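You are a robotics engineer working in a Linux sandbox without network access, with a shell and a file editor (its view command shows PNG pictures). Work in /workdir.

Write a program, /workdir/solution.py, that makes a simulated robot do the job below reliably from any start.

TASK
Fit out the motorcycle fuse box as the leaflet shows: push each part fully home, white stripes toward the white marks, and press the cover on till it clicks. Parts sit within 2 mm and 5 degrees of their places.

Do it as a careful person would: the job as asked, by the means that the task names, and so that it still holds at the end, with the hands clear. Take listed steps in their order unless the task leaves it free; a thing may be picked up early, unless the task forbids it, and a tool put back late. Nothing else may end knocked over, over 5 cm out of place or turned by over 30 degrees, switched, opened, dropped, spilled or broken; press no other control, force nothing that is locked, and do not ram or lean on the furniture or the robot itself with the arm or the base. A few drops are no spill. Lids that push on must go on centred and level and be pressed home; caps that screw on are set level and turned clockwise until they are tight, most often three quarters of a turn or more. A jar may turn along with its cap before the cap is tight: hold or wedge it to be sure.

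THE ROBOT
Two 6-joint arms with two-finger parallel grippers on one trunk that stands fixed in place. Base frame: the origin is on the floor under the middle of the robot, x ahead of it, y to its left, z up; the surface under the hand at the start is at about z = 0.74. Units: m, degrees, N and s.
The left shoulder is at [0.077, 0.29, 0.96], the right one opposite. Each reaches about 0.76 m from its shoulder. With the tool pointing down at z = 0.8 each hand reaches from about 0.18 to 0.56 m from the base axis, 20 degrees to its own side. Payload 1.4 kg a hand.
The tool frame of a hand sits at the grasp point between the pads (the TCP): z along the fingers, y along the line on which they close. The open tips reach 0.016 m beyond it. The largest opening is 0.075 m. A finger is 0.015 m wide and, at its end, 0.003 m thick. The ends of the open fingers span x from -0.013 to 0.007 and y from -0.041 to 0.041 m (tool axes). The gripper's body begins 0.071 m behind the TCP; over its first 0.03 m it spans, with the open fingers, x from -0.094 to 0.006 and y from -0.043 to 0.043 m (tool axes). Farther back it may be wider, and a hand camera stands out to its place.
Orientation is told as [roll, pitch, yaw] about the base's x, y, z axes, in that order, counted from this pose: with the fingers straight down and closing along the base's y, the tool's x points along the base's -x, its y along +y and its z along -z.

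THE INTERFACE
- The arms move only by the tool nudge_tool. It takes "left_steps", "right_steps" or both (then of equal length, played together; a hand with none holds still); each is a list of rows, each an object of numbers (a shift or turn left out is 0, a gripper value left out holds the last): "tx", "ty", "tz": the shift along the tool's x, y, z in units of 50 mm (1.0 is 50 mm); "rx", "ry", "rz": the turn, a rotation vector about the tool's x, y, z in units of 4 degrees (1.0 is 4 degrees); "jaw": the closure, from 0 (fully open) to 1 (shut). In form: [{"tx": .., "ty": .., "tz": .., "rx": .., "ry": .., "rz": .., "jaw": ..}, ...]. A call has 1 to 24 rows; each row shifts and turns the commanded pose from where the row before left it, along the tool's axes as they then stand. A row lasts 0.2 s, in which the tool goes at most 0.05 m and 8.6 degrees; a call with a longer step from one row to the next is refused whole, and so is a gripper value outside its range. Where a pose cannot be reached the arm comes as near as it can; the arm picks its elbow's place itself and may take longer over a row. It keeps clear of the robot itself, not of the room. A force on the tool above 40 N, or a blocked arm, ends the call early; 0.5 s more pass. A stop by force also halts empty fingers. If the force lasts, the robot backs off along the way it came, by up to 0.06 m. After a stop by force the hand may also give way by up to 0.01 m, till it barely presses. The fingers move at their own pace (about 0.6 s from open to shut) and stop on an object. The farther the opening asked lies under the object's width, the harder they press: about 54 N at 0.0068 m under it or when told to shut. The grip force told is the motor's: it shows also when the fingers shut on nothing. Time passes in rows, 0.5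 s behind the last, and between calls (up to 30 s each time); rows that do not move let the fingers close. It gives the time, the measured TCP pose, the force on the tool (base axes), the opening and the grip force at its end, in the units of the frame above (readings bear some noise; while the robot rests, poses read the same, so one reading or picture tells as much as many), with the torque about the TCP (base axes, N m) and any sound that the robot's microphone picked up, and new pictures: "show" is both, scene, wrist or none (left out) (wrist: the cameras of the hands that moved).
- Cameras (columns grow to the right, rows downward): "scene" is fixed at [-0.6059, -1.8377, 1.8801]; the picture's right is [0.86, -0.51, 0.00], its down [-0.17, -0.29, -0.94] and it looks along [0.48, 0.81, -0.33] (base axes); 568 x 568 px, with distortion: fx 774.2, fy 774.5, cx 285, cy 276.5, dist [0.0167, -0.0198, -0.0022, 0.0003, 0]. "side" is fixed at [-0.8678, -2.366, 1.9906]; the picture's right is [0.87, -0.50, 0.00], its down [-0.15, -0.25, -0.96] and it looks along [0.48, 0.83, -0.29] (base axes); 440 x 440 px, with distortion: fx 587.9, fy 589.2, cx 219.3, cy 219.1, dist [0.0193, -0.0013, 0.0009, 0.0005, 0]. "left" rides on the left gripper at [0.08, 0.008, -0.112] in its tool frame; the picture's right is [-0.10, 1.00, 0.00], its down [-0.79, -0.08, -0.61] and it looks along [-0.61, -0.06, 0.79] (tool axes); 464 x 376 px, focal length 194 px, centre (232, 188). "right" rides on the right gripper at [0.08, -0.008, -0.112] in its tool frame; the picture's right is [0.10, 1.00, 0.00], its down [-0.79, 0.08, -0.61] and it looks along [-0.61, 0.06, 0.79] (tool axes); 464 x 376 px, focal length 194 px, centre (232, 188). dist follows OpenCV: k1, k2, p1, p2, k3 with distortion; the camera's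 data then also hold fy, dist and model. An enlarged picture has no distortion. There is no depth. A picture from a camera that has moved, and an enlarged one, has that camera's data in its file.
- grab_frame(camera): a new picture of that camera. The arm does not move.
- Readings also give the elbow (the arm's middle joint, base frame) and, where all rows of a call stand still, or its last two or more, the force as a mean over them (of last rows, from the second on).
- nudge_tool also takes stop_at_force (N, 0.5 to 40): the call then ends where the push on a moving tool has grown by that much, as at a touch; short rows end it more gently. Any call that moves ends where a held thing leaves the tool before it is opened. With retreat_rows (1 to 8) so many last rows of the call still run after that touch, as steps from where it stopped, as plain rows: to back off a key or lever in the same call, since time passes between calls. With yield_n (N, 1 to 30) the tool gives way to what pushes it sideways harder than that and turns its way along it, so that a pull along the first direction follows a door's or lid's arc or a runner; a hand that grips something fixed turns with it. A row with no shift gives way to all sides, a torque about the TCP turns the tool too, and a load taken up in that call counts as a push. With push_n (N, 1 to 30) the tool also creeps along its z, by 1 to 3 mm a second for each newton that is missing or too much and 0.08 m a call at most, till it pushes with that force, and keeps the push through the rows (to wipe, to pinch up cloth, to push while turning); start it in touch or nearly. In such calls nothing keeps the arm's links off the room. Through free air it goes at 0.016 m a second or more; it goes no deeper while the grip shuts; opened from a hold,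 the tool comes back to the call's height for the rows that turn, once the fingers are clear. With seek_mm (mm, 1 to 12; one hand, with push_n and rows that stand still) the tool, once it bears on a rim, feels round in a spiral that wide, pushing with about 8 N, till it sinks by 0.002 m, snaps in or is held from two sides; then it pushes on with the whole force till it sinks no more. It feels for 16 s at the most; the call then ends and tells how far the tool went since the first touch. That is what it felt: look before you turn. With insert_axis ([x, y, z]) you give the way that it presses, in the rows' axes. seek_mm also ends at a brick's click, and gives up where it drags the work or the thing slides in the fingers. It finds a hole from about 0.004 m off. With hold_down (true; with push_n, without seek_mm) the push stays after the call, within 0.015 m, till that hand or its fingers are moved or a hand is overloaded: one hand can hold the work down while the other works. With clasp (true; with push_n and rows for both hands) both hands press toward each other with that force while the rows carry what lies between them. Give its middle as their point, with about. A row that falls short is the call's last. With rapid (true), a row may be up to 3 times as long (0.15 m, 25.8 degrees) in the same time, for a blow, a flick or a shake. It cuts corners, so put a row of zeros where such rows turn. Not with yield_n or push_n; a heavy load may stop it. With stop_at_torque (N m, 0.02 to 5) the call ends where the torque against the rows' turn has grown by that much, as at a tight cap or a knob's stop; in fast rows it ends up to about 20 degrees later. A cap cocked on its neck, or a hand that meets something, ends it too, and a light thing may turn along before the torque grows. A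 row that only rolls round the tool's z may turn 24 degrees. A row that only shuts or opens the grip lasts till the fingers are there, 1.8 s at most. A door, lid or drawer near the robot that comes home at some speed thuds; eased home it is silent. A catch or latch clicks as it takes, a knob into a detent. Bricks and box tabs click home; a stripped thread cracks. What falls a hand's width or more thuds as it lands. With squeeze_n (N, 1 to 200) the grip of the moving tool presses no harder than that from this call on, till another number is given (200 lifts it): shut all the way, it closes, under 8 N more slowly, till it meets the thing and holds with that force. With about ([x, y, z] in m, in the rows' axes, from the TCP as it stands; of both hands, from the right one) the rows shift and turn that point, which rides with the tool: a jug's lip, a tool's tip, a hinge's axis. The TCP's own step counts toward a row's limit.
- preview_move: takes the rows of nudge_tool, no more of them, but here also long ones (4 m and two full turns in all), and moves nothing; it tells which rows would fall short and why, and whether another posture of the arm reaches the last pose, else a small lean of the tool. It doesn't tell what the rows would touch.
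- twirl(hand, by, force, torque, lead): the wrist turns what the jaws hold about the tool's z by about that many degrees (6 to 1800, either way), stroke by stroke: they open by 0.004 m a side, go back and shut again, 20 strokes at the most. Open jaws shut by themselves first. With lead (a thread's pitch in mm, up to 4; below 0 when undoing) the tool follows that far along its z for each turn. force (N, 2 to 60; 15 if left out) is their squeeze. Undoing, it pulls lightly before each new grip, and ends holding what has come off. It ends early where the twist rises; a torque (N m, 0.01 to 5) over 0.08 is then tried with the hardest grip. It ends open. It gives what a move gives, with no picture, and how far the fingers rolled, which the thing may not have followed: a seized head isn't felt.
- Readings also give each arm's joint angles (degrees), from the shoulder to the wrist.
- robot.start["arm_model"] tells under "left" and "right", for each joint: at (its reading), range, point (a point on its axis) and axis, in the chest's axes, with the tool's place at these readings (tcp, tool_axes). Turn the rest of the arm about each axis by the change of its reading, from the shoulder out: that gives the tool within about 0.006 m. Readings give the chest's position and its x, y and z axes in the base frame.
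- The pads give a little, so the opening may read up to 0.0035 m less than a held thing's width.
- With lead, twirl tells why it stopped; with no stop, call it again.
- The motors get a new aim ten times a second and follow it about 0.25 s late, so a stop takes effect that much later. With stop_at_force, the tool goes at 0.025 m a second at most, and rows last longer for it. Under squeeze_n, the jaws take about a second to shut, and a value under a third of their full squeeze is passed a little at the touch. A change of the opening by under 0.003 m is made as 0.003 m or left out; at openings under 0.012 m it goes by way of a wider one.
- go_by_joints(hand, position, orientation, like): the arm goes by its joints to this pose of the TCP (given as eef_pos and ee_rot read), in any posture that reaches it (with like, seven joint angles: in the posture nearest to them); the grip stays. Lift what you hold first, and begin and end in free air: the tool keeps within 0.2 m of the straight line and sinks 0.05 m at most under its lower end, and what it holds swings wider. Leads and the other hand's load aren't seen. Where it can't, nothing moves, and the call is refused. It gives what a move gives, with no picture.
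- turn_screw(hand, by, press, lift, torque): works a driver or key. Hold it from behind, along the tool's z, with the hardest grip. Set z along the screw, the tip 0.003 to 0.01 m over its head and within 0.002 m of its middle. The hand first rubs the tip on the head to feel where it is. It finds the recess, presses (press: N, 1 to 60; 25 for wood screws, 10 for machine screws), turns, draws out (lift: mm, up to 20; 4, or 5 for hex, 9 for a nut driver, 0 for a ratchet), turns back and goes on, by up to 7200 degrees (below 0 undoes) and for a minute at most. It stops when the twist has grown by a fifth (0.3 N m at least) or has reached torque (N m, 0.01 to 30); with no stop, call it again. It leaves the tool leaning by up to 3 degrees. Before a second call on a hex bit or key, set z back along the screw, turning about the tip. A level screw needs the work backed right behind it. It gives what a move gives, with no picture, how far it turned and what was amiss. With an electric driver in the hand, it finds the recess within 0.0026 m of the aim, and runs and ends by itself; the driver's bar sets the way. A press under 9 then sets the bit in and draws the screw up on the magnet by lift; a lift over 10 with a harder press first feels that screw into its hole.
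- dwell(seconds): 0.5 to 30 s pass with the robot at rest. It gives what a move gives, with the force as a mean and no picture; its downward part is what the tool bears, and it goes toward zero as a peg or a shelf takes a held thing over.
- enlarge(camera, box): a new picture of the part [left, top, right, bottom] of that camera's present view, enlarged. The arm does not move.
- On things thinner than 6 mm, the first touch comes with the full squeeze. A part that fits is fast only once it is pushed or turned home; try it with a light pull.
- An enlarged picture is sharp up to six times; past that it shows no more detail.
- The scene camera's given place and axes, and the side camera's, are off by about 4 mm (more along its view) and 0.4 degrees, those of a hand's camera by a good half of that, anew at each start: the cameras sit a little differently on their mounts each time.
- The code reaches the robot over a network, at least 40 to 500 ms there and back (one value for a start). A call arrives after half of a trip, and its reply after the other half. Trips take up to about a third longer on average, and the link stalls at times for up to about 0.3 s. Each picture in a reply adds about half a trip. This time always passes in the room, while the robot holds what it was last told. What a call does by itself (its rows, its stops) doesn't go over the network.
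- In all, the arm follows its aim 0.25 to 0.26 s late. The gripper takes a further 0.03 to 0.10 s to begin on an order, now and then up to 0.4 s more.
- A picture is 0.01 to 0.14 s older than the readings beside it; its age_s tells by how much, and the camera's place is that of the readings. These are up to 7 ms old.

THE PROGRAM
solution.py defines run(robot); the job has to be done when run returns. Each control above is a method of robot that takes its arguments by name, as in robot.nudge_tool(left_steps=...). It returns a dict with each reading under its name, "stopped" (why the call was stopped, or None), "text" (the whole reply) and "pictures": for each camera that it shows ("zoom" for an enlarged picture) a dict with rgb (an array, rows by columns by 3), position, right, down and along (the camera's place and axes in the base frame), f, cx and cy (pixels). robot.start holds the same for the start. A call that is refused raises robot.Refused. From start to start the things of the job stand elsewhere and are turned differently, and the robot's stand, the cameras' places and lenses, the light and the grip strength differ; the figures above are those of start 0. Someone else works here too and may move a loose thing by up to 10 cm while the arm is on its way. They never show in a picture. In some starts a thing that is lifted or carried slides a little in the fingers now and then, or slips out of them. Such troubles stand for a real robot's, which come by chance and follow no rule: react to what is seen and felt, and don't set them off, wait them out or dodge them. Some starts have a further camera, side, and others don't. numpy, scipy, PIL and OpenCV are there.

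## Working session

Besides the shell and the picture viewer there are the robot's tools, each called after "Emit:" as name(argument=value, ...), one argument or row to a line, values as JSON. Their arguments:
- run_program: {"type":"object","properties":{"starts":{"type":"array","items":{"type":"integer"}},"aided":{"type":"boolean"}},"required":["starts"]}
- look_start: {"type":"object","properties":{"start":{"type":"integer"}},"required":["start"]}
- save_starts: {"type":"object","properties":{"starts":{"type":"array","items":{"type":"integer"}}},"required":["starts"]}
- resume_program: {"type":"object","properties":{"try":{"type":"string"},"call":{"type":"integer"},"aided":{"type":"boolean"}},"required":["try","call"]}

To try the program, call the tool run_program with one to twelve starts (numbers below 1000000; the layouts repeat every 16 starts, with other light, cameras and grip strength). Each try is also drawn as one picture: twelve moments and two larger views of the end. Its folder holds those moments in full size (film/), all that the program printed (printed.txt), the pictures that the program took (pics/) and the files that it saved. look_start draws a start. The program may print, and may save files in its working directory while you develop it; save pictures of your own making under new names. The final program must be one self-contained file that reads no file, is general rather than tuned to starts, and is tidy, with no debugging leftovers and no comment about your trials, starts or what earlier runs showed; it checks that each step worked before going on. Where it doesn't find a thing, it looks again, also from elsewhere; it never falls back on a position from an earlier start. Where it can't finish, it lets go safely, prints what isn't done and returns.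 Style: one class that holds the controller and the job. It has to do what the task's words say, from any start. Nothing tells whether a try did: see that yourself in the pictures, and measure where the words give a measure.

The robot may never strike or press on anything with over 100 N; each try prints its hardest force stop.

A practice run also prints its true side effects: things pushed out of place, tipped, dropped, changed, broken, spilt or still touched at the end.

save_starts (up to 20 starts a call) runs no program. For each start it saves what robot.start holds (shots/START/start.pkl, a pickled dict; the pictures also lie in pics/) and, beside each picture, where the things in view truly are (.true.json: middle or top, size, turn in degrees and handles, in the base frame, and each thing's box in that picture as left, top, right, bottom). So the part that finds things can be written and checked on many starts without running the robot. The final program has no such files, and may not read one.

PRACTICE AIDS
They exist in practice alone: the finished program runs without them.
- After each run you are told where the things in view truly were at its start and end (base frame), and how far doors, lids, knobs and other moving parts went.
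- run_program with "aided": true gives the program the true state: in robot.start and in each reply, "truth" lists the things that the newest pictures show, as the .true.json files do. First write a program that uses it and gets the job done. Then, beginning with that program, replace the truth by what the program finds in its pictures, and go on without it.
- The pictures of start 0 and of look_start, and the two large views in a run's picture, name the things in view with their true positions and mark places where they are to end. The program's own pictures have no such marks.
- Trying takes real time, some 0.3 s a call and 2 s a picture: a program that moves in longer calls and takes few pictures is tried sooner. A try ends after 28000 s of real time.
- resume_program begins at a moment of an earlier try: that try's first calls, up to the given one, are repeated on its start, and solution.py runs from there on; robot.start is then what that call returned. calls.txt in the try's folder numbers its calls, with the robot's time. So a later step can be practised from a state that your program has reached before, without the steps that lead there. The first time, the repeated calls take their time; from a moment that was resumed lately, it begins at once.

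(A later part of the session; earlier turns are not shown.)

```bash
cd /workdir && cat src/d_model.py src/e_edge.py
```

```text
# ---------------------------------------------------------------- the things of the job, in mm
#
# The box's frame lies on the table, with the fuse strip along y and the white marks toward -x.
# A part's frame lies in the middle of its underside and has the box's axes when the part sits home.

TABLE = 0.74
SOCKET_TOP = 34
STRIP_X = -42
FUSE_COLOURS = ("red", "green", "blue", "orange", "yellow", "purple")

# The colour step, inside minus outside, that the outline of each paint makes. Others may step either way.
CONTRAST = {paint: np.array(step, np.float32) for paint, step in {
    "light": (0.33, 0.33, 0.33), "slot": (-0.33, -0.33, -0.33), "black": (-0.33, -0.33, -0.33),
    "white": (0.4, 0.3, 0.25), "brown": (0.6, -1.1, 0.1), "red": (0.7, -0.5, -0.3),
    "green": (-0.6, 0.7, -0.2), "blue": (-0.55, -0.1, 0.65), "orange": (0.65, -0.1, -0.6),
    "yellow": (0.4, 0.35, -0.75), "purple": (0.25, -0.75, 0.5)}.items()}

# Blades as (x, y, whether the blade's width runs along x).
BLADES = {"module": [(2, y, True) for y in (17, 9, 1, -16)],
          "diode": [(0, y, True) for y in (5, -5)],
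          "relay": [(8, 0, False), (-7, 0, True), (0, 8.5, True), (0, -8.5, True)],
          "flasher": [(6, 0, False), (-5, 0, True)],
          "fuse": [(x, 0, True) for x in (4.6, -4.6)]}

# The leaflet's order: name, kind, paint, and the middle of the socket.
LEAFLET = [("ignition module", "module", "blue", 62, 40), ("diode", "diode", "brown", 62, -50),
           ("start relay", "relay", "black", 10, 75), ("lights relay", "relay", "black", 10, 25),
           ("fan relay", "relay", "black", 10, -25), ("flasher", "flasher", "can", 10, -75),
           *((colour + " fuse", "fuse", colour, STRIP_X, 65 - 26 * i) for i, colour in enumerate(FUSE_COLOURS)),
           ("cover", "cover", "clear", STRIP_X, 0)]


def blades(kind, width, length):
    sections = ((0, width, 0.8), (1.5 - length, width, 0.8), (-length, width - 1.6, 0.3))
    return [piece([(x + a * (wide if along else thick), y + b * (thick if along else wide), z)
                   for z, wide, thick in sections for a in (-0.5, 0.5) for b in (-0.5, 0.5)], "metal")
            for x, y, along in BLADES[kind]]


def stripe(face, top):
    return block((face - 0.4, face + 4), (-8, 8), (top - 8, top + 0.4), "white")


def part_shape(kind, paint):
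    if kind == "module":
        return shape([block((-12, 12), (-27, 27), (0, 42), paint, 2), stripe(-12, 42), *blades(kind, 6.3, 10)])
    if kind == "diode":
        return shape([block((-6.5, 6.5), (-10, 10), (0, 17), paint, 1), *blades(kind, 6.3, 8)])
    if kind == "relay":
        return shape([block((-14, 14), (-14, 14), (0, 26), paint, 1.5), stripe(-14, 26), *blades(kind, 6.3, 10)])
    if kind == "flasher":
        return shape([drum([(15, 5), (15, 32.5), (13.5, 34)], paint), stripe(-14.8, 34),
                      drum([(15.1, 0), (15.1, 5)], "black"), *blades(kind, 6.3, 10.2)])
    if kind == "fuse":
        return shape([block((-9.15, 9.15), (-2.3, 2.3), (0, 10.9), paint, 0.4),
                      block((-9.55, 9.55), (-2.7, 2.7), (10.4, 12.4), paint, 0.4), *blades(kind, 5.2, 6.8)])
    return shape([block((-17.5, 17.5), (-79.5, 79.5), (-8, 16), paint)])


def box_shape():
    level = (SOCKET_TOP, SOCKET_TOP)
    sizes = {"module": (26.3, 56.3), "diode": (16.3, 22.3), "relay": (30.3, 30.3), "flasher": (32.3, 32.3),
             "cover": (28.3, 152.3)}
    pieces = [block((-79.7, 83.7), (-99.8, 99.8), (2.8, 22.1), "black", 2.9),
              block((-86.3, 92.6), (-124.7, 124.7), (0, 2.8), "metal"),
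              block(around(STRIP_X, 36), (-80, 80), (22, 26)),
              block((43, 58), (-140, -100), (0, 20)), block((52, 80), (-151, -128), (0, 20)),
              block((75, 150), (-154, -137), (0, 20)), block((147, 181), (-164, -132), (0, 22)),
              *(block(around(x, 11), around(y, 11), (0, 7)) for x in (-78, 84) for y in (-115, 115))]
    for _, kind, _, x, y in LEAFLET:
        if kind in sizes:
            xs, ys = around(x, sizes[kind][0]), around(y, sizes[kind][1])
            pieces += [block(xs, ys, level, "light"), block(xs, ys, (22, SOCKET_TOP - 0.05))]
        wide, thick = (7.2, 2.6) if kind == "fuse" else (8.3, 2.8)
        pieces += [block(around(x + dx, wide if along else thick), around(y + dy, thick if along else wide),
                         level, "slot") for dx, dy, along in BLADES.get(kind, ())]
    return shape(pieces)


LOW_AIR = shape([block((100, 1300), (-900, 900), (-100, 25))]), pose(None, TABLE * EZ)


@functools.lru_cache(maxsize=None)
def hand_shape(side, opening):
    """A gripper in its tool frame, at an opening in mm. Its first two solids are the fingertips."""
    inner = opening / 2
    sections = [[(6.9, 0, 14.8), (-3.9, 0, 14.8), (7, 2.8, 15.8), (-2.9, 2.8, 15.8), (-16.6, 0, 0),
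                 (7, 0, -13.5), (7.5, 7.8, -13.5), (-25, 0, -13.5), (-22, 4, -13.5)],
                [(7, 0, -13), (7.5, 7.8, -13), (-27, 0, -13), (-27, 7.8, -13),
                 (7, 0, -31.4), (7.5, 15, -31.4), (-42.5, 0, -31.4), (-42.5, 15, -31.4)],
                [(7, 0, -31), (7.5, 15, -31), (-42.5, 0, -31), (-42.5, 15, -31),
                 (7, 0, -58), (7.5, 25, -58), (-90, 0, -58), (-90, 25, -58)]]
    fingers = [piece([(x, way * (inner + y), z) for x, y, z in section], None if k else "black")
               for k, section in enumerate(sections) for way in (1, -1)]
    wide = max(43, inner + 26)
    camera = apply(pose(turn(-38 * DEG * EY), (87, 8 * side, -121.5)), block(*[(-12, 12)] * 3).points / MM)
    body = [block((-95, 8), (-wide, wide), (-85, -56)), block((-74, -14), (-30, 30), (-200, -85), bevel=14),
            piece(camera), block((-20, 80), (-14, 14), (-135, -112))]
    return shape(fingers + body, [(-0.79, 0, 0.62), (0.62, 0, 0.79), (-0.5, 0, 0.87),
                                  (0, 0.98, 0.17), (0, -0.98, 0.17)])

# ---------------------------------------------------------------- fitting shapes to pictures

def project(view, points):
    """Pixel places (array indices) and depths of points given in the frame of view.camera."""
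    local = (points - view.camera[:3, 3]) @ view.camera[:3, :3]
    depth = np.maximum(local[..., 2], 1e-3)
    return local[..., :2] / depth[..., None] * view.f + view.centre - 0.5, local[..., 2]


def sight(view, pixels):
    """Directions of the rays through pixels."""
    flat = (np.asarray(pixels, float) + 0.5 - view.centre) / view.f
    return unit(np.concatenate([flat, np.ones_like(flat[..., :1])], -1) @ view.camera[:3, :3].T)


def inside(view, pixels, margin=2):
    height, width = view.rgb.shape[:2]
    return ((pixels >= margin) & (pixels <= np.array([width, height]) - 1 - margin)).all(axis=-1)


def sample(image, pixels):
    pixels = pixels.astype(np.float32)
    return cv2.remap(image, pixels[..., 0], pixels[..., 1], cv2.INTER_LINEAR, borderMode=cv2.BORDER_REPLICATE)


def outline(body, place, view, spacing):
    """Points along the visible outlines of a shape's painted pieces, with their outward normals."""
    eye = apply(inverse(place), view.camera[:3, 3])
    all_pixels, all_depths = project(view, apply(place, body.points))
    starts, ends, owners, first = [], [], [], 0
    for index, part in enumerate(body.pieces):
        own = slice(first, first + len(part.points))
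        first = own.stop
        if part.paint and all_depths[own].min() > 0.015:
            hull = own.start + cv2.convexHull(all_pixels[own].astype(np.float32), returnPoints=False)[:, 0]
            starts.append(hull)
            ends.append(np.r_[hull[1:], hull[0]])
            owners.append(np.full(len(hull), index))
    if not starts:
        return None
    starts, ends, owners = map(np.concatenate, (starts, ends, owners))
    along = all_pixels[ends] - all_pixels[starts]
    lengths = np.linalg.norm(along, axis=1)
    counts = np.minimum(np.ceil((lengths - 1.5) / spacing), 80).clip(0).astype(int)
    side = np.repeat(np.arange(len(counts)), counts)
    share = ((np.arange(len(side)) - np.repeat(np.cumsum(counts) - counts, counts) + 0.5) / counts[side])[:, None]
    local = body.points[starts[side]] * (1 - share) + body.points[ends[side]] * share
    normals = unit(along[side][:, ::-1] * [1, -1])
    owners, weights = owners[side], np.minimum(lengths[side] / counts[side] / spacing, 1.0)
    pixels, depths = project(view, apply(place, local))
    keep = inside(view, pixels)
    if not keep.any():
        return None
    local, normals, owners, weights, pixels, depths = (
        a[keep] for a in (local, normals, owners, weights, pixels, depths))
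    paints = np.array([p.paint or "" for p in body.pieces])[owners]
    # An outline shows only where the ray just outside it is free and meets no like-painted piece behind.
    ranges = np.linalg.norm(local - eye, axis=1)[:, None]

    def beside(step):
        return view.camera[:3, 3] + sight(view, pixels + step * normals) * ranges

    enter, leave = ray_spans(body, eye, apply(inverse(place), beside(1)))
    alike = paints[:, None] == np.array([p.paint or "" for p in body.solids])
    keep = ~((enter < leave) & (leave > 0) & (alike | (enter < 1 - 0.8 * MM / ranges))).any(axis=1)
    for step in (-3, 3):
        keep &= ~hidden_by(view.blockers, view.camera[:3, 3], beside(step))
    if not keep.any():
        return None
    return Record(local=local[keep], pixels=pixels[keep], normals=normals[keep], weights=weights[keep],
                  paints=paints[keep], owners=owners[keep])


def edge_strength(paints, step, level):
    """How well colour steps (inside minus outside) suit the outlines of pieces with these paints."""
    strength = np.zeros(step.shape[:-1], np.float32)
    for paint in set(paints):
        own = paints == paint
        contrast = CONTRAST.get(paint)
        if contrast is None:
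            grey = step[own].mean(axis=-1)
            strength[own] = np.sqrt(grey ** 2 + 3 * ((step[own] - grey[..., None]) ** 2).sum(axis=-1))
        else:
            strength[own] = step[own] @ contrast
    return strength / (level + 25)


def find_edges(view, line, reach):
    """For each outline point, the offset in pixels to the best edge along its normal, and its strength."""
    offsets = np.arange(-reach - 2, reach + 3)
    tangents = line.normals[:, ::-1] * [1, -1]
    track = line.pixels[:, None] + offsets[:, None] * line.normals[:, None]
    colours = sum(sample(view.rgb, track + t * tangents[:, None]) for t in (-1.2, 0, 1.2)) / 3
    step = colours[:, :-2] - colours[:, 2:]
    strength = edge_strength(line.paints, step, colours.mean(axis=(1, 2))[:, None])
    middle = strength[:, 1:-1]
    peak = (middle >= strength[:, :-2]) & (middle > strength[:, 2:]) & (middle > 0)
    merit = np.where(peak, np.sqrt(middle.clip(0, 0.3)) * np.exp(-0.5 * (offsets[2:-2] / (0.8 * reach)) ** 2), 0)
    rows, best = np.arange(len(merit)), merit.argmax(axis=1)
    left, top, right = (strength[rows, best + k] for k in range(3))
    fine = 0.5 * (left - right) / np.minimum(left - 2 * top + right, -1e-6)
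    return offsets[2:-2][best] + fine.clip(-0.5, 0.5), np.where(merit[rows, best] > 0, top, 0)


def pixel_slopes(view, line, place):
    """How far each outline point moves along its normal, in pixels, for a twist of the shape."""
    points = apply(place, line.local)
    local = (points - view.camera[:3, 3]) @ view.camera[:3, :3]
    push = np.c_[line.normals, -(line.normals * local[:, :2]).sum(axis=1) / local[:, 2]] * view.f / local[:, 2:]
    push = push @ view.camera[:3, :3].T
    return np.c_[push, np.cross(points - place[:3, 3], push)]


def belief(shift, tilt, axes=None):
    """Information matrix of a pose known to within these spreads (mm, degrees) along the given axes."""
    spreads = np.r_[np.ones(3) * shift * MM, np.ones(3) * tilt * DEG]
    axes = np.kron(np.eye(2), np.eye(3) if axes is None else axes[:3, :3])
    return axes @ np.diag(spreads ** -2.0) @ axes.T


def fit_edges(body, place, views, prior, expected=None, reaches=(6, 4, 3, 2), spacing=5):
    """Refines a pose so that the shape's outlines lie on edges. Gives the pose, its information and support."""
    expected = place if expected is None else expected
    result = Record(pose=place, info=prior, support=0.0, count=0.0, by_paint={})
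    for reach in reaches:
        slopes, offsets, strengths, weights, paints = [], [], [], [], []
        for view in views:
            line = outline(body, place, view, spacing)
            if line is not None:
                offset, strength = find_edges(view, line, reach)
                slopes.append(pixel_slopes(view, line, place))
                offsets.append(offset)
                strengths.append(strength)
                weights.append(line.weights)
                paints.append(line.paints)
        if not slopes:
            return result
        slopes, offsets, strengths, weights, paints = map(
            np.concatenate, (slopes, offsets, strengths, weights, paints))
        clear = (strengths.clip(0, 0.12) / 0.12) ** 2
        pull, twist = twist_to(place, expected), np.zeros(6)
        for scale in np.geomspace(0.7 * reach, max(0.6, 0.25 * reach), 5):
            trust = weights * clear / (1 + ((offsets - slopes @ twist) / scale) ** 2) ** 2
            info = prior + (slopes.T * trust) @ slopes
            twist = np.linalg.solve(info, slopes.T @ (trust * offsets) + prior @ pull)
        place = nudged(place, twist)
        hits = weights * np.sqrt(clear) * np.exp(-0.5 * (offsets - slopes @ twist) ** 2)
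        result = Record(pose=place, info=info, support=hits.sum() / weights.sum(), count=weights.sum(),
                        by_paint={p: (hits[paints == p].sum(), weights[paints == p].sum()) for p in set(paints)})
    return result


def evidence(fit):
    """Outline that a fit explains counts for it, and outline that it does not find against it."""
    return sum((hits - 0.45 * count) * (0.3 if paint == "can" else 1) for paint, (hits, count) in fit.by_paint.items())


def edge_maps(view, paint, shrink):
    """Strength of this paint's outline at each pixel of the shrunk picture, for eight outward directions."""
    if (paint, shrink) not in view.cache:
        small = cv2.resize(view.rgb, None, fx=1 / shrink, fy=1 / shrink, interpolation=cv2.INTER_AREA)
        small = cv2.GaussianBlur(small, (0, 0), 0.6)
        level = cv2.blur(small.mean(axis=2), (7, 7))
        dx, dy = (cv2.Sobel(small, -1, a, 1 - a, scale=0.25) for a in (1, 0))
        maps = np.array([edge_strength(np.array([paint]), -(np.cos(a) * dx + np.sin(a) * dy)[None], level)[0]
                         for a in np.arange(12) * np.pi / 6])
        across = np.abs(np.roll(maps, 3, axis=0))
        maps = ((maps - 0.6 * across).clip(0, 0.2) / 0.2).astype(np.float32)
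        view.cache[paint, shrink] = np.array([cv2.GaussianBlur(m, (0, 0), 0.8) for m in maps])
    return view.cache[paint, shrink]


def slide_search(body, place, view, radius, shrink):
    """Slides a shape across the line of sight by up to radius pixels. Gives the best score and pose."""
    line = outline(body, place, view, 2.5 * shrink)
    if line is None:
        return 0.0, place
    span = int(np.ceil(radius / shrink))
    cells = np.round((line.pixels + 0.5) / shrink - 0.5).astype(int)
    ways = np.round(np.arctan2(line.normals[:, 1], line.normals[:, 0]) * 6 / np.pi).astype(int) % 12
    total = np.zeros((2 * span + 1, 2 * span + 1), np.float32)
    for paint in set(line.paints):
        if (paint, shrink, span) not in view.cache:
            view.cache[paint, shrink, span] = np.pad(edge_maps(view, paint, shrink),
                                                     ((0, 0), (span, span + 1), (span, span + 1)))
        maps = view.cache[paint, shrink, span]
        for i in np.flatnonzero(line.paints == paint):
            u, v = cells[i]
            total += line.weights[i] * maps[ways[i], v:v + 2 * span + 1, u:u + 2 * span + 1]
    steps = np.arange(-span, span + 1)
    total *= 1 - 0.1 * (steps[:, None] ** 2 + steps ** 2) / span ** 2
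    v, u = np.unravel_index(total.argmax(), total.shape)
    pivot = apply(place, line.local).mean(axis=0)
    pixel = project(view, pivot)[0]
    before, after = sight(view, pixel), sight(view, pixel + shrink * np.array([u - span, v - span]))
    shift = (after - before) * np.linalg.norm(pivot - view.camera[:3, 3])
    return total[v, u] / (line.weights.sum() + 5), shifted(place, shift)



def convincing(part, fit):
    return fit.count > 25 and fit.support > (0.45 if part.kind in ("flasher", "cover") else 0.55)
```

```bash
cd /workdir && cat src/f_grasp.py src/g_core.py
```

```text
# ---------------------------------------------------------------- ways to hold a part

PAD = np.array([(7, 15), (-4, 15), (-16.5, 0), (-25, -13), (7, -13)]) * MM      # a finger's inner face: tool x, z
TIPS = np.array([(7, 15.8), (-3.9, 15.8), (-16.6, 0), (-27, -13), (7.5, -13)]) * MM
HAND_MARGINS = np.array([0, 0, 1, 1, 2.5, 2.5, 4, 5, 5, 5]) * MM                # for each solid of a gripper
RISE = 0.04                                                                     # the height of an approach
HANDING, UNPLANNED = 0.8, 12.0                                                  # costs of steps in a plan
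SQUEEZE = {"cover": 18}
TURNS = Rotation.random(1500, 0).as_matrix()


def new_part(name, kind, paint, x, y):
    body = part_shape(kind, paint)
    points = np.vstack([p.points for p in body.solids if p.paint not in ("metal", "white")])
    return Record(name=name, kind=kind, paint=paint, shape=body, body=points, pose=None, home=False, seat_holds={},
                  middle=(points.min(axis=0) + points.max(axis=0)) / 2, length=-body.corners[:, 2].min(),
                  seat=pose(None, np.array([x, y, SOCKET_TOP]) * MM))


def hold_at(part, place, width):
    """A hold with the tool at this pose in the part's frame: how much of the pads bears on the part, and where."""
    points = part.body
    plane = place[:3, [0, 2]]
    face = cv2.convexHull(((points - place[:3, 3]) @ plane / MM).astype(np.float32))
    area, patch = cv2.intersectConvexConvex(face, (PAD / MM).astype(np.float32))
    spot = place[:3, 3] + plane @ patch[:, 0].mean(axis=0) * MM - part.middle if area > 0 else np.zeros(3)
    return Record(pose=place, width=width, area=area, spot=spot, seating={}, onward={})


def holds(part, closings, floor, toward, tilts):
    """Holds that close along these axes, tilted from pointing toward, with the fingers above a (normal, height)."""
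    points, middle, found = part.body, part.middle, {}
    for closing in closings:
        span = (part.shape.corners if abs(closing[2]) > 0.3 else points) @ closing
        centre = middle + closing * ((span.max() + span.min()) / 2 - middle @ closing)
        straight = unit(toward - closing * (toward @ closing))
        rise = unit(floor[0] - closing * (floor[0] @ closing))
        aside = np.cross(closing, straight)
        for way, tilt in itertools.product((1, -1), tilts):
            rotation = frame(way * closing, turn(closing * tilt * DEG) @ straight)
            tips = TIPS @ rotation[:, [0, 2]].T
            lowest = (tips @ floor[0]).min() - abs(closing @ floor[0]) * (np.ptp(span) / 2 + 8 * MM)
            wide, deep = np.ptp(points @ aside), np.ptp(points @ straight)
            for across, depth in itertools.product((0, 0.14, -0.14, 0.28, -0.28, 0.42, -0.42), (1, 0.67, 0.45)):
                position = centre + aside * (across * wide - tips[:2].mean(axis=0) @ aside)
                position = position + straight * (min(depth * deep, depth * 0.03) - deep / 2 - (tips @ straight).max())
                position = position + rise * max(0, floor[1] - lowest - position @ floor[0]) / (rise @ floor[0])
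                key = (*closing, way, tilt, *np.round(position / (1.5 * MM)))
                if key not in found:
                    found[key] = hold_at(part, pose(rotation, position), np.ptp(span))
    return [hold for hold in found.values() if hold.area > 15]


def seats_of(part):
    """The poses in the box's frame at which a part is home."""
    either_way = part.kind in ("fuse", "diode", "cover")
    return [part.seat, part.seat @ pose(turn(np.pi * EZ))][:1 + either_way]


def drawn_back(place, distance):
    return shifted(place, -distance * place[:3, 2])


def finger_marks(opening):
    """Points along the edges of the fingers, in the tool's frame."""
    rim = np.vstack([np.linspace(a, b, 7) for a, b in zip(TIPS, np.roll(TIPS, -1, axis=0))])
    return np.array([(x, way * (opening / 2 + out), z) for x, z in rim for way in (1, -1) for out in (0, 3 * MM)])


def resting(part, up, yaw=0.0):
    """The pose of a part that lies with this axis up, with its middle over the origin of a level surface."""
    rotation = turn(yaw * EZ) @ frame(EX if abs(up[0]) < 0.7 else EY, up).T
    return pose(rotation, -(rotation @ part.shape.middle) * (1, 1, 0) - (part.shape.corners @ up).min() * EZ)


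def stable_up(part, place):
    """The axis of a part that will point up once it lies flat."""
    up = place[2, :3]
    if part.kind == "flasher" and abs(up[2]) < 0.7:
        return unit(up * (1, 1, 0))
    return np.eye(3)[np.abs(up).argmax()] * np.sign(up[np.abs(up).argmax()])


def handing_cost(gap):
    """The cost of a change of hands with this gap between them."""
    return np.where(gap >= MM, HANDING + 2 * np.clip(1 - gap / (4.5 * MM), 0, 1), np.inf)


# ---------------------------------------------------------------- the controller

class Trouble(Exception):
    """A step did not work out."""


class FuseBoxFitter:
    """Fits out the fuse box. All poses are kept in one frame, which is tied to the box as it is first seen."""

    def __init__(self, robot):
        self.robot = robot
        self.reading = dict(robot.start)
        self.heard = []
        self.hands = [self.new_hand(name, side) for name, side in SIDES.items()]
        self.box = Record(shape=box_shape(), pose=None)
        self.parts = [new_part(*line) for line in LEAFLET]
        self.furniture = [(shape([block((-300, 150), (-420, 420), (700, 950))]), pose()),
                          (shape([block((100, 1300), (-900, 900), (-100, -1))]), pose(None, TABLE * EZ))]

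    def new_hand(self, name, side):
        aim = read_pose(self.reading, name)
        joints = arm_joints(side, aim)
        mount = inverse(aim) @ camera_pose(self.reading["pictures"][name])
        return Record(name=name, side=side, aim=aim, motors=joints, links=joints, errors=np.zeros(18),
                      base=pose(), zeros=np.zeros(6), tip=pose(), sightings=[],
                      mount=mount, eye=mount, load=None, grasp=None, width=0.0)

    def other(self, hand):
        return self.hands[hand is self.hands[0]]

    # ------------------------------------------------------------ where the hands truly are

    def note(self, hand, read):
        """Follows the motors by a pose that was read, and the links through their play."""
        motors = arm_joints(hand.side, read)
        if np.isfinite(motors).all():
            hand.motors, hand.links = motors, np.clip(hand.links, motors - PLAY, motors + PLAY)

    def call(self, control, **arguments):
        reply = getattr(self.robot, control)(**arguments)
        self.reading = reply
        self.heard += [line for line in reply["text"].splitlines() if line.startswith("heard")]
        for hand in self.hands:
            self.note(hand, read_pose(self.reading, hand.name))
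        return reply

    def tool(self, hand, links=None):
        """The true pose of a hand's tool, now or at these joint angles."""
        return hand.base @ arm_pose(hand.side, (hand.links if links is None else links) + hand.zeros) @ hand.tip

    def links_for(self, hand, poses):
        return arm_joints(hand.side, inverse(hand.base) @ poses @ inverse(hand.tip)) - hand.zeros

    def spare(self, hand, poses):
        """How far the joints stay from their limits at these poses; negative out of reach."""
        links = self.links_for(hand, poses)
        return np.nan_to_num(np.minimum(links - LIMITS[0], LIMITS[1] - links).min(axis=-1), nan=-1.0)

    def opening(self, hand):
        return self.reading[hand.name + "_grip_width"]

    def force(self, hand):
        return np.array(self.reading.get(hand.name + "_mean force", self.reading[hand.name + "_contact_force"]))

    def learn_arm(self, hand, seen):
        """Fits the arm's joint and base errors to all its sightings of the box, this one included."""
        tool = self.tool(hand)
        lever = np.eye(6)
        lever[:3, 3:] = np.cross(np.eye(3), tool[:3, 3] - seen.pose[:3, 3]).T
        spread = lever @ np.linalg.inv(seen.info) @ lever.T + np.linalg.inv(belief(0.5, 0.12))
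        hand.sightings.append((hand.links, self.box.pose @ inverse(seen.pose) @ tool, np.linalg.inv(spread)))
        prior, origin = np.diag(ARM_DOUBTS ** -2.0), pose(None, shoulder(hand.side))
        for step in range(4):
            normal, pull = prior.copy(), -prior @ hand.errors
            for links, true, weight in hand.sightings[:12] + hand.sightings[12:][-40:]:
                tool, points, axes = arm_chain(hand.side, links + hand.zeros)
                axes = np.vstack([np.eye(3), axes])
                points = np.vstack([[shoulder(hand.side)] * 3, points])
                slopes = np.c_[np.eye(6, 3), np.c_[np.cross(axes, tool[:3, 3] - points), axes].T,
                               np.kron(np.eye(2), tool[:3, :3])]
                miss = twist_to(hand.base @ tool @ hand.tip, true)
                weight = weight / (1 + (step > 1) * miss @ weight @ miss / 30)
                normal += slopes.T @ weight @ slopes
                pull += slopes.T @ weight @ miss
            hand.errors = hand.errors + np.linalg.solve(normal, pull)
            hand.base = nudged(origin, hand.errors[:6]) @ inverse(origin)
            hand.zeros, hand.tip = hand.errors[6:12], nudged(pose(), hand.errors[12:])

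    # ------------------------------------------------------------ moving

    def command(self, aims, jaws=None, still=3, **options):
        """Plays the commanded poses of one hand or both, by name, then some still rows. Tells why it stopped."""
        count = max(len(path) for path in aims.values()) + still
        for first in range(0, count, 24):
            steps = {}
            for hand in self.hands:
                if hand.name in aims:
                    path = [hand.aim] + (aims[hand.name] + (aims[hand.name][-1:] or [hand.aim]) * count)[
                        first:min(first + 24, count)]
                    steps[hand.name + "_steps"] = [rows_between(a, b) for a, b in zip(path, path[1:])]
                    hand.aim = path[-1]
                    if jaws and hand.name in jaws:
                        steps[hand.name + "_steps"][0]["jaw"] = jaws[hand.name]
            reply = self.call("nudge_tool", **steps, **options)
            if reply["stopped"]:
                for hand in self.hands:
                    if hand.name in aims:
                        hand.aim = read_pose(self.reading, hand.name)
                return reply["stopped"]
        return None

    def aimed_joints(self, hand):
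        joints = arm_joints(hand.side, hand.aim)
        return joints if np.isfinite(joints).all() else hand.motors

    def aims_along(self, hand, path, step):
        """Commanded poses that take the links along a path of joint angles, with friction and play taken up."""
        joints = [self.aimed_joints(hand)]
        lead, links = joints[0] - hand.links, hand.links
        for goal in path:
            change = goal - links
            way = np.sign(change)
            slack = (FRICTION + PLAY - way * lead).clip(0, 2 * (FRICTION + PLAY))
            lead = lead + way * slack * np.minimum(np.abs(change) / (0.3 * DEG), 0.7)
            joints.append(goal + lead)
            links = goal
        aims = []
        for start, end in zip(joints, joints[1:]):
            ends = [arm_pose(hand.side, start + share * (end - start)) for share in np.linspace(0, 1, 5)]
            distance, angle = 4 * np.max([apart(a, b) for a, b in zip(ends, ends[1:])], axis=0)
            count = int(max(distance / step, angle / (8 * DEG), np.abs(end - start).max() / (10 * DEG))) + 1
            aims += [arm_pose(hand.side, start + (end - start) * (k + 1) / count) for k in range(count)]
        return aims

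    def follow(self, hand, path, step=0.04, jaw=None, **options):
        jaws = None if jaw is None else {hand.name: jaw}
        return self.command({hand.name: self.aims_along(hand, path, step)}, jaws, **options)

    def line(self, hand, goal, step=0.01, **options):
        """Moves the tool straight to a pose."""
        start = self.tool(hand)
        twist = twist_to(start, goal)
        count = int(max(np.linalg.norm(twist[:3]) / step, np.linalg.norm(twist[3:]) / (5 * DEG))) + 1
        poses = np.array([nudged(start, twist * (k + 1) / count) for k in range(count)])
        if self.spare(hand, poses[-1]) < -2 * DEG or not np.isfinite(self.links_for(hand, poses)).all():
            raise Trouble("out of reach")
        return self.follow(hand, self.links_for(hand, poses), 0.03, **options)

    def settle(self, hand, goal, within=1.0, tries=4):
        """Corrects the tool's place till the motors tell that it is within these mm, along the base's axes."""
        for _ in range(tries):
            miss = twist_to(self.tool(hand), goal)
            if np.linalg.norm(miss[3:]) > 1.3 * DEG or np.linalg.norm(miss[:3]) > 5 * MM:
                self.line(hand, goal)
            elif (np.abs(miss[:3]) > np.array(within) * MM).any():
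                tool, points, axes = arm_chain(hand.side, hand.links + hand.zeros)
                slopes = np.cross(axes, tool[:3, 3] - points).T[:, :3]
                change = 0.8 * np.linalg.solve(slopes.T @ slopes + 0.001 * np.eye(3), slopes.T @ miss[:3])
                change[1] += np.clip(change[1], -0.1 * DEG, 0.1 * DEG)
                joints = self.aimed_joints(hand)
                self.command({hand.name: [arm_pose(hand.side, joints + np.r_[change, 0, 0, 0] * share)
                                          for share in (0.33, 0.67, 1)]})
            else:
                return

    def bear(self, hand, force):
        """Makes a tool that stands on something push straight down with about this force."""
        tool, points, axes = arm_chain(hand.side, hand.links + hand.zeros)
        miss = (self.force(hand) - force * EZ) * (0.6, 0.6, 1)
        change = GIVE * (np.cross(axes, tool[:3, 3] - points) @ miss)
        joints = self.aimed_joints(hand)
        count = 3 + int(np.abs(change).max() / (3 * DEG))
        return self.command({hand.name: [arm_pose(hand.side, joints + change * (k + 1) / count) for k in range(count)]})

    def grip(self, hand, opening, **options):
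        self.command({hand.name: []}, {hand.name: jaw_for(opening)}, still=2, **options)

    # ------------------------------------------------------------ looking

    def gripper(self, hand, opening=None):
        return hand_shape(hand.side, round(2000 * (self.opening(hand) if opening is None else opening)) / 2)

    def place_of(self, part):
        for hand in self.hands:
            if hand.load is part:
                return self.tool(hand) @ hand.grasp
        return part.pose

    def things(self, *without):
        """Shapes and poses of the box, the parts and the hands, without these."""
        things = [(thing.shape, self.place_of(thing)) for thing in [self.box] + self.parts
                  if not any(thing is other for other in without)]
        things += [(self.gripper(hand), self.tool(hand)) for hand in self.hands
                   if not any(hand is other for other in without)]
        return [(body, place) for body, place in things if place is not None]

    def look(self, hand, point=None, width=None):
        """A view of the hand's camera; with a point, enlarged to show this width in metres round it."""
        whole = self.robot.start["pictures"][hand.name]
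        size = np.array(whole["rgb"].shape[1::-1], float)
        corner, span = np.zeros(2), size
        if point is not None:
            local = apply(inverse(self.tool(hand) @ hand.eye), point)
            depth = max(local[2], 0.03)
            span = size * np.clip(width * whole["f"] * np.linalg.norm(local) / depth ** 2 / size[0], 1 / 6, 1)
            middle = local[:2] / depth * whole["f"] + (whole["cx"], whole["cy"])
            corner = np.clip(middle - span / 2, 0, size - span)
        picture = self.robot.enlarge(camera=hand.name, box=[*map(float, corner), *map(float, corner + span)])
        picture = picture["pictures"]["zoom"]
        self.note(hand, camera_pose(picture) @ inverse(hand.mount))
        return Record(rgb=picture["rgb"].astype(np.float32), f=picture["f"], read=camera_pose(picture),
                      centre=np.array([picture["cx"], picture["cy"]]), camera=self.tool(hand) @ hand.eye,
                      blockers=[], cache={})

    def find_fingers(self, hand):
        """Learns where the camera truly sits on the hand, from the open fingertips."""
        view = self.look(hand, self.tool(hand)[:3, 3], 0.12)
        hand.mount = inverse(read_pose(self.reading, hand.name)) @ view.read
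        view.camera, fingers, prior = hand.mount, self.gripper(hand), belief(4, 0.25)
        found = [slide_search(fingers, pose(None, hand.mount[:3, 2] * depth * MM), view, 36, 2)
                 for depth in range(-12, 13, 3)]
        fit = max((fit_edges(fingers, place, [view], prior, pose(), (5, 3, 2, 2), 4)
                   for _, place in sorted(found, key=lambda f: -f[0])[:3]), key=lambda f: f.support)
        if fit.support > 0.55:
            hand.eye = inverse(fit.pose) @ hand.mount
        return fit.support > 0.55

    def sight_box(self, hand, view, doubt=0.0):
        """Fits the box in a view, searching this far in metres first, and learns from it. Gives the fit or None."""
        view.blockers = self.things(self.box)
        starts = [self.box.pose]
        if doubt:
            reach = doubt * view.f / np.linalg.norm(self.box.pose[:3, 3] - view.camera[:3, 3])
            found = [slide_search(self.box.shape, nudged(self.box.pose, np.r_[view.camera[:3, 2] * depth, 0, 0, yaw]),
                                  view, reach, 3)
                     for depth in np.array([-0.5, 0, 0.5]) * doubt for yaw in np.array([-2, 0, 2]) * doubt]
            starts = [place for _, place in sorted(found, key=lambda f: -f[0])[:3]]
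        prior = belief(2 + 500 * doubt, 0.5 + 200 * doubt)
        fit = max((fit_edges(self.box.shape, start, [view], prior, reaches=(8, 6, 4, 3, 2, 2)) for start in starts),
                  key=lambda f: f.support)
        if fit.support < 0.62 or fit.count < 60:
            return None
        self.learn_arm(hand, fit)
        return fit
```

```bash
cd /workdir && cat src/h_move.py src/i_plan.py
```

```text
    # ------------------------------------------------------------ keeping clear

    def obstacles(self, hand, *without):
        """What a hand and its load must keep clear of."""
        return self.things(hand, hand.load, *without) + self.furniture

    def clearance(self, hand, place, things, opening=None):
        return (room(self.gripper(hand, opening), place, things) - HAND_MARGINS).min()

    def forearm(self, hand, links):
        """Points along an arm from its elbow to its wrist."""
        points = apply(hand.base, arm_chain(hand.side, links + hand.zeros)[1])
        return np.vstack([np.linspace(points[2], points[3], 6), points[4]])

    def arms_apart(self, hand, links, other_links):
        """How far the two arms' links are from each other and from the opposite hand."""
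        arms, least = (self.forearm(hand, links), self.forearm(self.other(hand), other_links)), 1.0
        for own, tool in zip(arms, (self.tool(self.other(hand), other_links), self.tool(hand, links))):
            balls = apply(tool, np.array([(0, 0, -30), (-44, 0, -70), (-44, 0, -140), (80, 0, -120)]) * MM)
            least = min(least, np.linalg.norm(own[:, None] - balls, axis=2).min() - 0.09)
        return min(least, np.linalg.norm(arms[0][:, None] - arms[1], axis=2).min() - 0.09)

    def path_clearance(self, hand, path, things, opening, enough):
        least = 1.0
        for start, end in zip(path, path[1:]):
            for links in np.linspace(start, end, 2 + int(np.abs(end - start) @ [36, 36, 30, 20, 16, 10])):
                tool = self.tool(hand, links)
                least = min(least, self.clearance(hand, tool, things, opening),
                            self.arms_apart(hand, links, self.other(hand).links))
                if hand.load:
                    least = min(least, room(hand.load.shape, tool @ hand.grasp, things).min())
                if least < enough:
                    return least
        return least

    def travel(self, hand, goal, opening=None):
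        """Takes a hand through free air to a pose or to joint angles, over the things on the table."""
        start, goal = hand.links, goal if goal.ndim == 1 else self.links_for(hand, goal)
        widest = max(self.opening(hand), opening or 0)
        things = self.obstacles(hand) + [LOW_AIR]
        ends = min(self.path_clearance(hand, [links, links], things, widest, -1) for links in (start, goal))

        def raised(links, height):
            lifted = shifted(self.tool(hand, links), height * EZ)
            if self.spare(hand, lifted) > 2 * DEG:
                return self.links_for(hand, lifted)
            return links - np.array([0, 1.7, 0, 0, 0, 0]) * height

        routes = [[start, goal]]
        for height in (0.04, 0.09, 0.15):
            first, last = raised(start, height), raised(goal, height)
            routes += [[start, raised((start + goal) / 2, height), goal], [start, first, last, goal]]
        for height in (0.04, 0.12):
            first, last = raised(start, height), raised(goal, height)
            drawn_in = [np.r_[links[0], PARKED[1:4], links[4:]] for links in (start, goal)]
            routes += [[start, first, np.r_[first[:4], last[4:]], last, goal],
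                       [start, first, np.r_[last[:4], first[4:]], last, goal], [start, first, *drawn_in, last, goal]]
        for need in (min(15 * MM, ends - 2 * MM), min(6 * MM, ends - 4 * MM)):
            for route in routes:
                if self.path_clearance(hand, route, things, widest, need) >= need:
                    if self.follow(hand, route[1:], jaw=None if opening is None else jaw_for(opening)):
                        raise Trouble("the arm was stopped on its way")
                    return
        raise Trouble("no free way")

    def park(self, hand):
        parked = PARKED * [hand.side, 1, 1, 1, 1, 1]
        if np.abs(hand.links - parked).max() > 3 * DEG:
            self.travel(hand, parked)

    def viewpoints(self, hand, point, distances):
        """Reachable tool poses from which the camera sees a point beyond the fingertips."""
        poses = []
        aside = inverse(hand.eye @ pose(turn(24 * DEG * EX)))
        for steep, bearing, roll in itertools.product((10, 25, 40, 52, 64), range(0, 360, 20), range(0, 360, 30)):
            rotation = turn(bearing * DEG * EZ) @ turn((180 - steep) * DEG * EY) @ turn(roll * DEG * EZ)
            poses += [pose(rotation, point - distance * rotation[:, 2]) @ aside for distance in distances]
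        poses = np.array(poses)
        return poses[self.spare(hand, poses) > 8 * DEG]

    def go_to_first(self, hand, poses, opening=None):
        """Travels to the first of these poses that is free. Tells whether there was one."""
        things = self.obstacles(hand) + [LOW_AIR]
        for place in poses:
            links = self.links_for(hand, place)
            if self.path_clearance(hand, [links, links], things, opening, 0) > 15 * MM:
                self.travel(hand, links, opening)
                return True
        return False

    # ------------------------------------------------------------ finding the box

    def find_box(self, hand):
        for pitch, y, turns in ((25, 0.05, (0,)), (25, 0.2, range(-30, 31, 6)), (10, -0.1, range(-30, 31, 6))):
            self.travel(hand, pose(turn(-pitch * DEG * EY) @ FINGERS_DOWN, (0.36, y * hand.side, 1.0)))
            view = self.look(hand)
            view.blockers = self.things()
            places = [pose(turn(angle * DEG * EZ), (x, y, TABLE)) for angle in turns
                      for x in np.arange(0.46, 0.7, 0.04) for y in np.arange(-0.32, 0.33, 0.04)]
            found = sorted((slide_search(self.box.shape, place, view, 14, 1) for place in places), key=lambda f: -f[0])
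            fit = max((fit_edges(self.box.shape, place, [view], belief(20, 4), reaches=(4, 3, 2, 2), spacing=3)
                       for _, place in found[:8]), key=evidence)
            if fit.support > 0.55 and fit.count > 100:
                heading = np.arctan2(fit.pose[1, 0], fit.pose[0, 0])
                self.box.pose = pose(turn(heading * EZ), (*fit.pose[:2, 3], TABLE))
                self.learn_arm(hand, fit)
                return
        raise Trouble("the fuse box was not found")

    def calibrate(self, hand):
        """Looks at the box from postures that differ widely, to learn the arm's errors."""
        middle, visited, seen = apply(self.box.pose, (0, 0, 0.03)), [hand.links], 0
        for _ in range(12):
            poses = self.viewpoints(hand, middle, (0.22, 0.3))
            poses = poses[poses[:, 2, 3] > TABLE + 0.13]
            novelty = np.linalg.norm(self.links_for(hand, poses)[:, None] - visited, axis=2).min(axis=1)
            if not self.go_to_first(hand, poses[np.argsort(-novelty if seen else novelty)], 0.075):
                break
            visited.append(hand.links)
            seen += bool(self.sight_box(hand, self.look(hand, middle, 0.28), 0.035 if seen < 2 else 0.012))
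            if seen == 6:
                return
        if seen < 3:
            raise Trouble("the fuse box could not be measured")

    # ------------------------------------------------------------ planning

    def strain(self, hand, poses):
        """A cost that grows near the joints' limits and is infinite out of reach."""
        spare = self.spare(hand, poses)
        return np.where(spare > 2 * DEG, (1 - spare / (20 * DEG)).clip(0) ** 2, np.inf)

    def access(self, hand, place, width, things):
        """The cost of coming down on a tool pose from above, and the opening that there is room for."""
        strain = self.strain(hand, np.array([place, shifted(place, RISE * EZ)])).max()
        if np.isfinite(strain):
            for extra, cost in ((14, 0), (9, 0.3), (5, 1.0)):
                opening = min(width + extra * MM, 0.075)
                gap = self.clearance(hand, place, things, opening)
                if gap > 0.2 * MM:
                    return strain + cost, opening
        return np.inf, None

    def seat_cost(self, part, hold):
        """How ill a hold suits pushing a part in."""
        if hold.pose[2, 2] > -0.45 or abs(hold.pose[2, 1]) > 0.3 or hold.area < 15:
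            return np.inf
        off_centre = abs(hold.spot @ np.cross(hold.pose[:3, 1], EZ)) / (0.1 if part.kind == "cover" else 0.012)
        return 40 / hold.area + (np.arccos(max(-1, min(1, -hold.pose[2, 2]))) / (50 * DEG)) ** 3 + off_centre

    def seating(self, hand, part, hold):
        """The cheapest way to put a part home with this hold."""
        if hand.name not in hold.seating:
            best, grip = Record(cost=np.inf, take=None), self.seat_cost(part, hold)
            for seat in seats_of(part) if np.isfinite(grip) else ():
                cost, opening = self.access(hand, self.box.pose @ seat @ hold.pose, hold.width,
                                            self.things(part, *self.hands) + self.furniture)
                if grip + cost < best.cost:
                    best = Record(cost=grip + cost, take=None, seat=self.box.pose @ seat, opening=opening)
            hold.seating[hand.name] = best
        return hold.seating[hand.name]

    def seat_holds(self, hand, part):
        """The holds with which a hand reaches a part's seat, with their least costs, the cheapest first."""
        if not part.seat_holds:
            angles = {"flasher": range(0, 180, 20), "cover": (0,)}.get(part.kind, (0, 90))
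            found = holds(part, [turn(a * DEG * EZ) @ EX for a in angles], (EZ, 1.5 * MM), -EZ, range(-56, 57, 7))
            poses, grips = np.array([hold.pose for hold in found]), [self.seat_cost(part, hold) for hold in found]
            for own in self.hands:
                costs = grips + np.min([self.strain(own, self.box.pose @ seat @ poses) for seat in seats_of(part)], axis=0)
                order = [k for k in np.argsort(costs)[:500] if np.isfinite(costs[k])]
                marks = [apply(found[k].pose, finger_marks(found[k].width + 5 * MM)) for k in order]
                part.seat_holds[own.name] = Record(costs=costs[order], holds=[found[k] for k in order],
                                                   marks=np.array(marks, np.float32).reshape(-1, *finger_marks(0).shape))
        return part.seat_holds[hand.name]

    def finger_gap(self, giver, give, take):
        """How near the hands come to each other while a part changes from one hold to the other."""
        taker, least = self.other(giver), 1.0
        for loose_give, back_give, loose_take, back_take in (
                (0, 0, 0, 0), (0, 0, 10, 0), (8, 0, 0, 0), (0, 0, 10, 14), (8, 14, 0, 0), (0, 0, 10, 30), (8, 30, 0, 0)):
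            gap = gaps(self.gripper(giver, give.width + loose_give * MM), drawn_back(give.pose, back_give * MM),
                       self.gripper(taker, take.width + loose_take * MM), drawn_back(take.pose, back_take * MM))
            least = min(least, (gap - HAND_MARGINS - HAND_MARGINS[:, None]).min())
            if least < MM:
                break
        return least

    def meeting(self, giver, part, give, take):
        """A pose of the part in free air at which both hands reach it with these holds, and its cost."""
        taker = self.other(giver)
        spots = np.array(list(itertools.product((0.36, 0.43), (-0.1, 0, 0.1), (TABLE + 0.09, TABLE + 0.15))))
        places = np.tile(np.eye(4), (len(spots) * len(TURNS), 1, 1))
        places[:, :3, :3], places[:, :3, 3] = np.tile(TURNS, (len(spots), 1, 1)), np.repeat(spots, len(TURNS), axis=0)
        costs = 4 * (places[:, 2, 3] - TABLE - 0.09)
        for hand, hold in ((giver, give), (taker, take)):
            for back in (0, RISE):
                costs = costs + self.strain(hand, places @ drawn_back(hold.pose, back)) / 2
                places, costs = places[np.isfinite(costs)], costs[np.isfinite(costs)]
            sights = places[:, :3, :3] @ unit(part.shape.middle - (hold.pose @ hand.eye)[:3, 3])
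            costs = costs + 0.25 * (1 + sights[:, 2])
        things = self.things(part, *self.hands) + self.furniture + [LOW_AIR]
        for k in np.argsort(costs)[:25]:
            tools = places[k] @ give.pose, places[k] @ take.pose
            if (self.arms_apart(giver, self.links_for(giver, tools[0]), self.links_for(taker, tools[1])) > 0.01
                    and all(self.clearance(hand, tool, things, 0.075) > 12 * MM
                            for hand, tool in zip((giver, taker), tools))):
                return places[k], costs[k]
        return None, np.inf

    def onward(self, hand, part, hold):
        """The cheapest way home for a part held like this: straight on, or by way of the other hand."""
        if hand.name not in hold.onward:
            taker, best, searches = self.other(hand), self.seating(hand, part, hold), 0
            takes, fingers = self.seat_holds(taker, part), self.gripper(hand, hold.width)
            count = np.searchsorted(takes.costs, best.cost - HANDING - 0.2) if part.kind != "cover" else 0
            ends = fingers.first_planes
            planes = (fingers.planes[:ends[4]] @ inverse(hold.pose)).astype(np.float32)
            near = np.maximum.reduceat(takes.marks[:count] @ planes[:, :3].T + planes[:, 3], ends[:4], axis=2)
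            near = near.min(axis=(1, 2), initial=1.0)
            bounds = takes.costs[:count] + handing_cost(near)
            for k in np.argsort(bounds):
                if bounds[k] + 0.3 >= best.cost or searches == 3:
                    break
                take = takes.holds[k]
                cost = self.seating(taker, part, take).cost
                if cost + HANDING + 0.3 >= best.cost:
                    continue
                cost += handing_cost(self.finger_gap(hand, hold, take))
                if cost + 0.3 < best.cost:
                    place, extra = self.meeting(hand, part, hold, take)
                    searches += 1
                    if cost + extra < best.cost:
                        best = Record(cost=cost + extra, take=take, meeting=place)
            hold.onward[hand.name] = best
        return hold.onward[hand.name]

    def least_onward(self, hand, part, hold):
        """About the least that the way home can cost, known without working it out."""
        if hand.name in hold.onward:
            return hold.onward[hand.name].cost
        handed = HANDING + 0.7 + self.seat_holds(self.other(hand), part).costs.min(initial=np.inf)
        return min(self.seat_cost(part, hold) + 0.1, handed)

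    def table_holds(self, part, askew=False):
        """Holds for a part as it lies, with their costs. Those askew turn the part as the fingers close."""
        up = part.pose[2, :3]
        closings = [axis for axis in (EX, EY) if abs(axis @ up) < 0.5]
        if part.kind == "flasher":
            closings = [unit(np.cross(up, EZ))] if abs(up[2]) < 0.7 else [
                turn(a * DEG * EZ) @ EX for a in range(0, 180, 30)]
        if part.kind == "cover":
            closings = [axis for axis in (EX, EZ) if abs(axis @ up) < 0.5]
        if askew:
            closings = [turn(up * a * DEG) @ closings[0] for a in (range(-80, 91, 10) if part.kind != "cover" else ())]
        found = holds(part, closings, (up, (part.shape.corners @ up).min() + 0.5 * MM), -up, range(-63, 64, 7))
        return [(20 / hold.area + np.linalg.norm(hold.spot) / (4 * part.shape.radius)
                 + (np.arccos(np.clip(-hold.pose[:3, 2] @ up, -1, 1)) / (60 * DEG)) ** 2, hold)
                for hold in found if hold.width < 0.069]

    def picks(self, place, found):
        """The (cost, hand, hold) that are in reach for a part at this pose, the cheapest first."""
        picks = []
        for hand in self.hands if found else ():
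            strains = self.strain(hand, place @ np.array([hold.pose for _, hold in found]))
            picks += [(cost, strain, hand, hold) for (cost, hold), strain in zip(found, strains) if np.isfinite(strain)]
        return [(cost, hand, hold) for cost, _, hand, hold in sorted(picks, key=lambda p: p[0] + p[1])]

    def best_pick(self, part, place, found, limit=np.inf):
        """The cheapest of these holds with which a part at this pose gets home."""
        things, best = self.things(part, *self.hands) + self.furniture, None
        for cost, hand, hold in self.picks(place, found):
            least = cost + self.least_onward(hand, part, hold)
            if least < limit:
                extra, opening = self.access(hand, place @ hold.pose, hold.width, things)
                if least + extra < limit and cost + extra + self.onward(hand, part, hold).cost < limit:
                    limit = cost + extra + self.onward(hand, part, hold).cost
                    best = Record(cost=limit, hand=hand, hold=hold, opening=opening)
        return best

    def free_places(self, part, up):
        """Poses in which a part can be laid on the free table in front of the robot, and what each costs."""
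        things = self.things(part, *self.hands) + self.furniture[2:]
        reach = round(part.shape.radius / MM)
        yard = shape([drum([(reach, 0), (reach, 30)], sides=8)])
        spots = [(room(yard, pose(None, (x, y, TABLE)), things).min(), x, y)
                 for x in np.arange(0.3, 0.5, 0.03) for y in np.arange(-0.33, 0.34, 0.03)]
        spots = [(max(0, 1 - gap / 0.05) + 1.5 * abs(y) + 3 * abs(x - 0.37), x, y) for gap, x, y in spots if gap > 0.008]
        spots = sorted(spots)[:40]
        turned = [resting(part, up, yaw) for yaw in np.arange(24) * 15 * DEG]
        return (np.array([shifted(place, (x, y, TABLE)) for _, x, y in spots for place in turned]),
                np.repeat([cost for cost, _, _ in spots], len(turned)))

    def first_picks(self, part, found):
        """Some unlike ways to get hold of a part as it lies, whatever comes next."""
        things, firsts = self.things(part, *self.hands) + self.furniture, []
        for cost, hand, hold in self.picks(part.pose, found):
            if all(hand is not f.hand or apart(f.hold.pose, hold.pose)[1] > 25 * DEG for f in firsts):
                extra, opening = self.access(hand, part.pose @ hold.pose, hold.width, things)
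                if np.isfinite(extra):
                    firsts.append(Record(cost=cost + extra, hand=hand, hold=hold, opening=opening))
            if len(firsts) == 8:
                break
        return firsts

    def best_move(self, part, firsts, found):
        """Of these picks the one, and the place to lay the part, from which it gets home most cheaply."""
        places, costs = self.free_places(part, stable_up(part, part.pose))
        things = self.things(part, *self.hands) + self.furniture
        values, limit, table = np.full(len(places), UNPLANNED), np.inf, self.furniture[1:2]
        for cost, hold in sorted(found, key=lambda f: f[0]):
            for hand in self.hands:
                if cost + self.least_onward(hand, part, hold) < limit:
                    strains = self.strain(hand, places @ hold.pose)
                    if np.isfinite(self.access(hand, places[strains.argmin()] @ hold.pose, hold.width, table)[0]):
                        totals = cost + self.onward(hand, part, hold).cost + strains
                        values, limit = np.minimum(values, totals), min(limit, totals.min() + 0.3)
        totals = np.array([first.cost + self.strain(first.hand, places @ first.hold.pose) for first in firsts])
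        totals = totals + 0.5 * costs + values
        best, tried = None, 0
        for i, k in zip(*np.unravel_index(np.argsort(totals, axis=None)[:400], totals.shape)):
            if not np.isfinite(totals[i, k]) or tried == 12 or (best and totals[i, k] + 0.1 > best.cost):
                break
            first = firsts[i]
            extra, opening = self.access(first.hand, places[k] @ first.hold.pose, first.hold.width, things)
            if np.isfinite(extra):
                then, tried = self.best_pick(part, places[k], found, values[k] + 1.5), tried + 1
                cost = first.cost + extra + 0.5 * costs[k] + (then.cost if then else UNPLANNED)
                if not best or cost < best.cost:
                    best = Record(cost=cost, pick=first, place=places[k], opening=opening)
        return best
```

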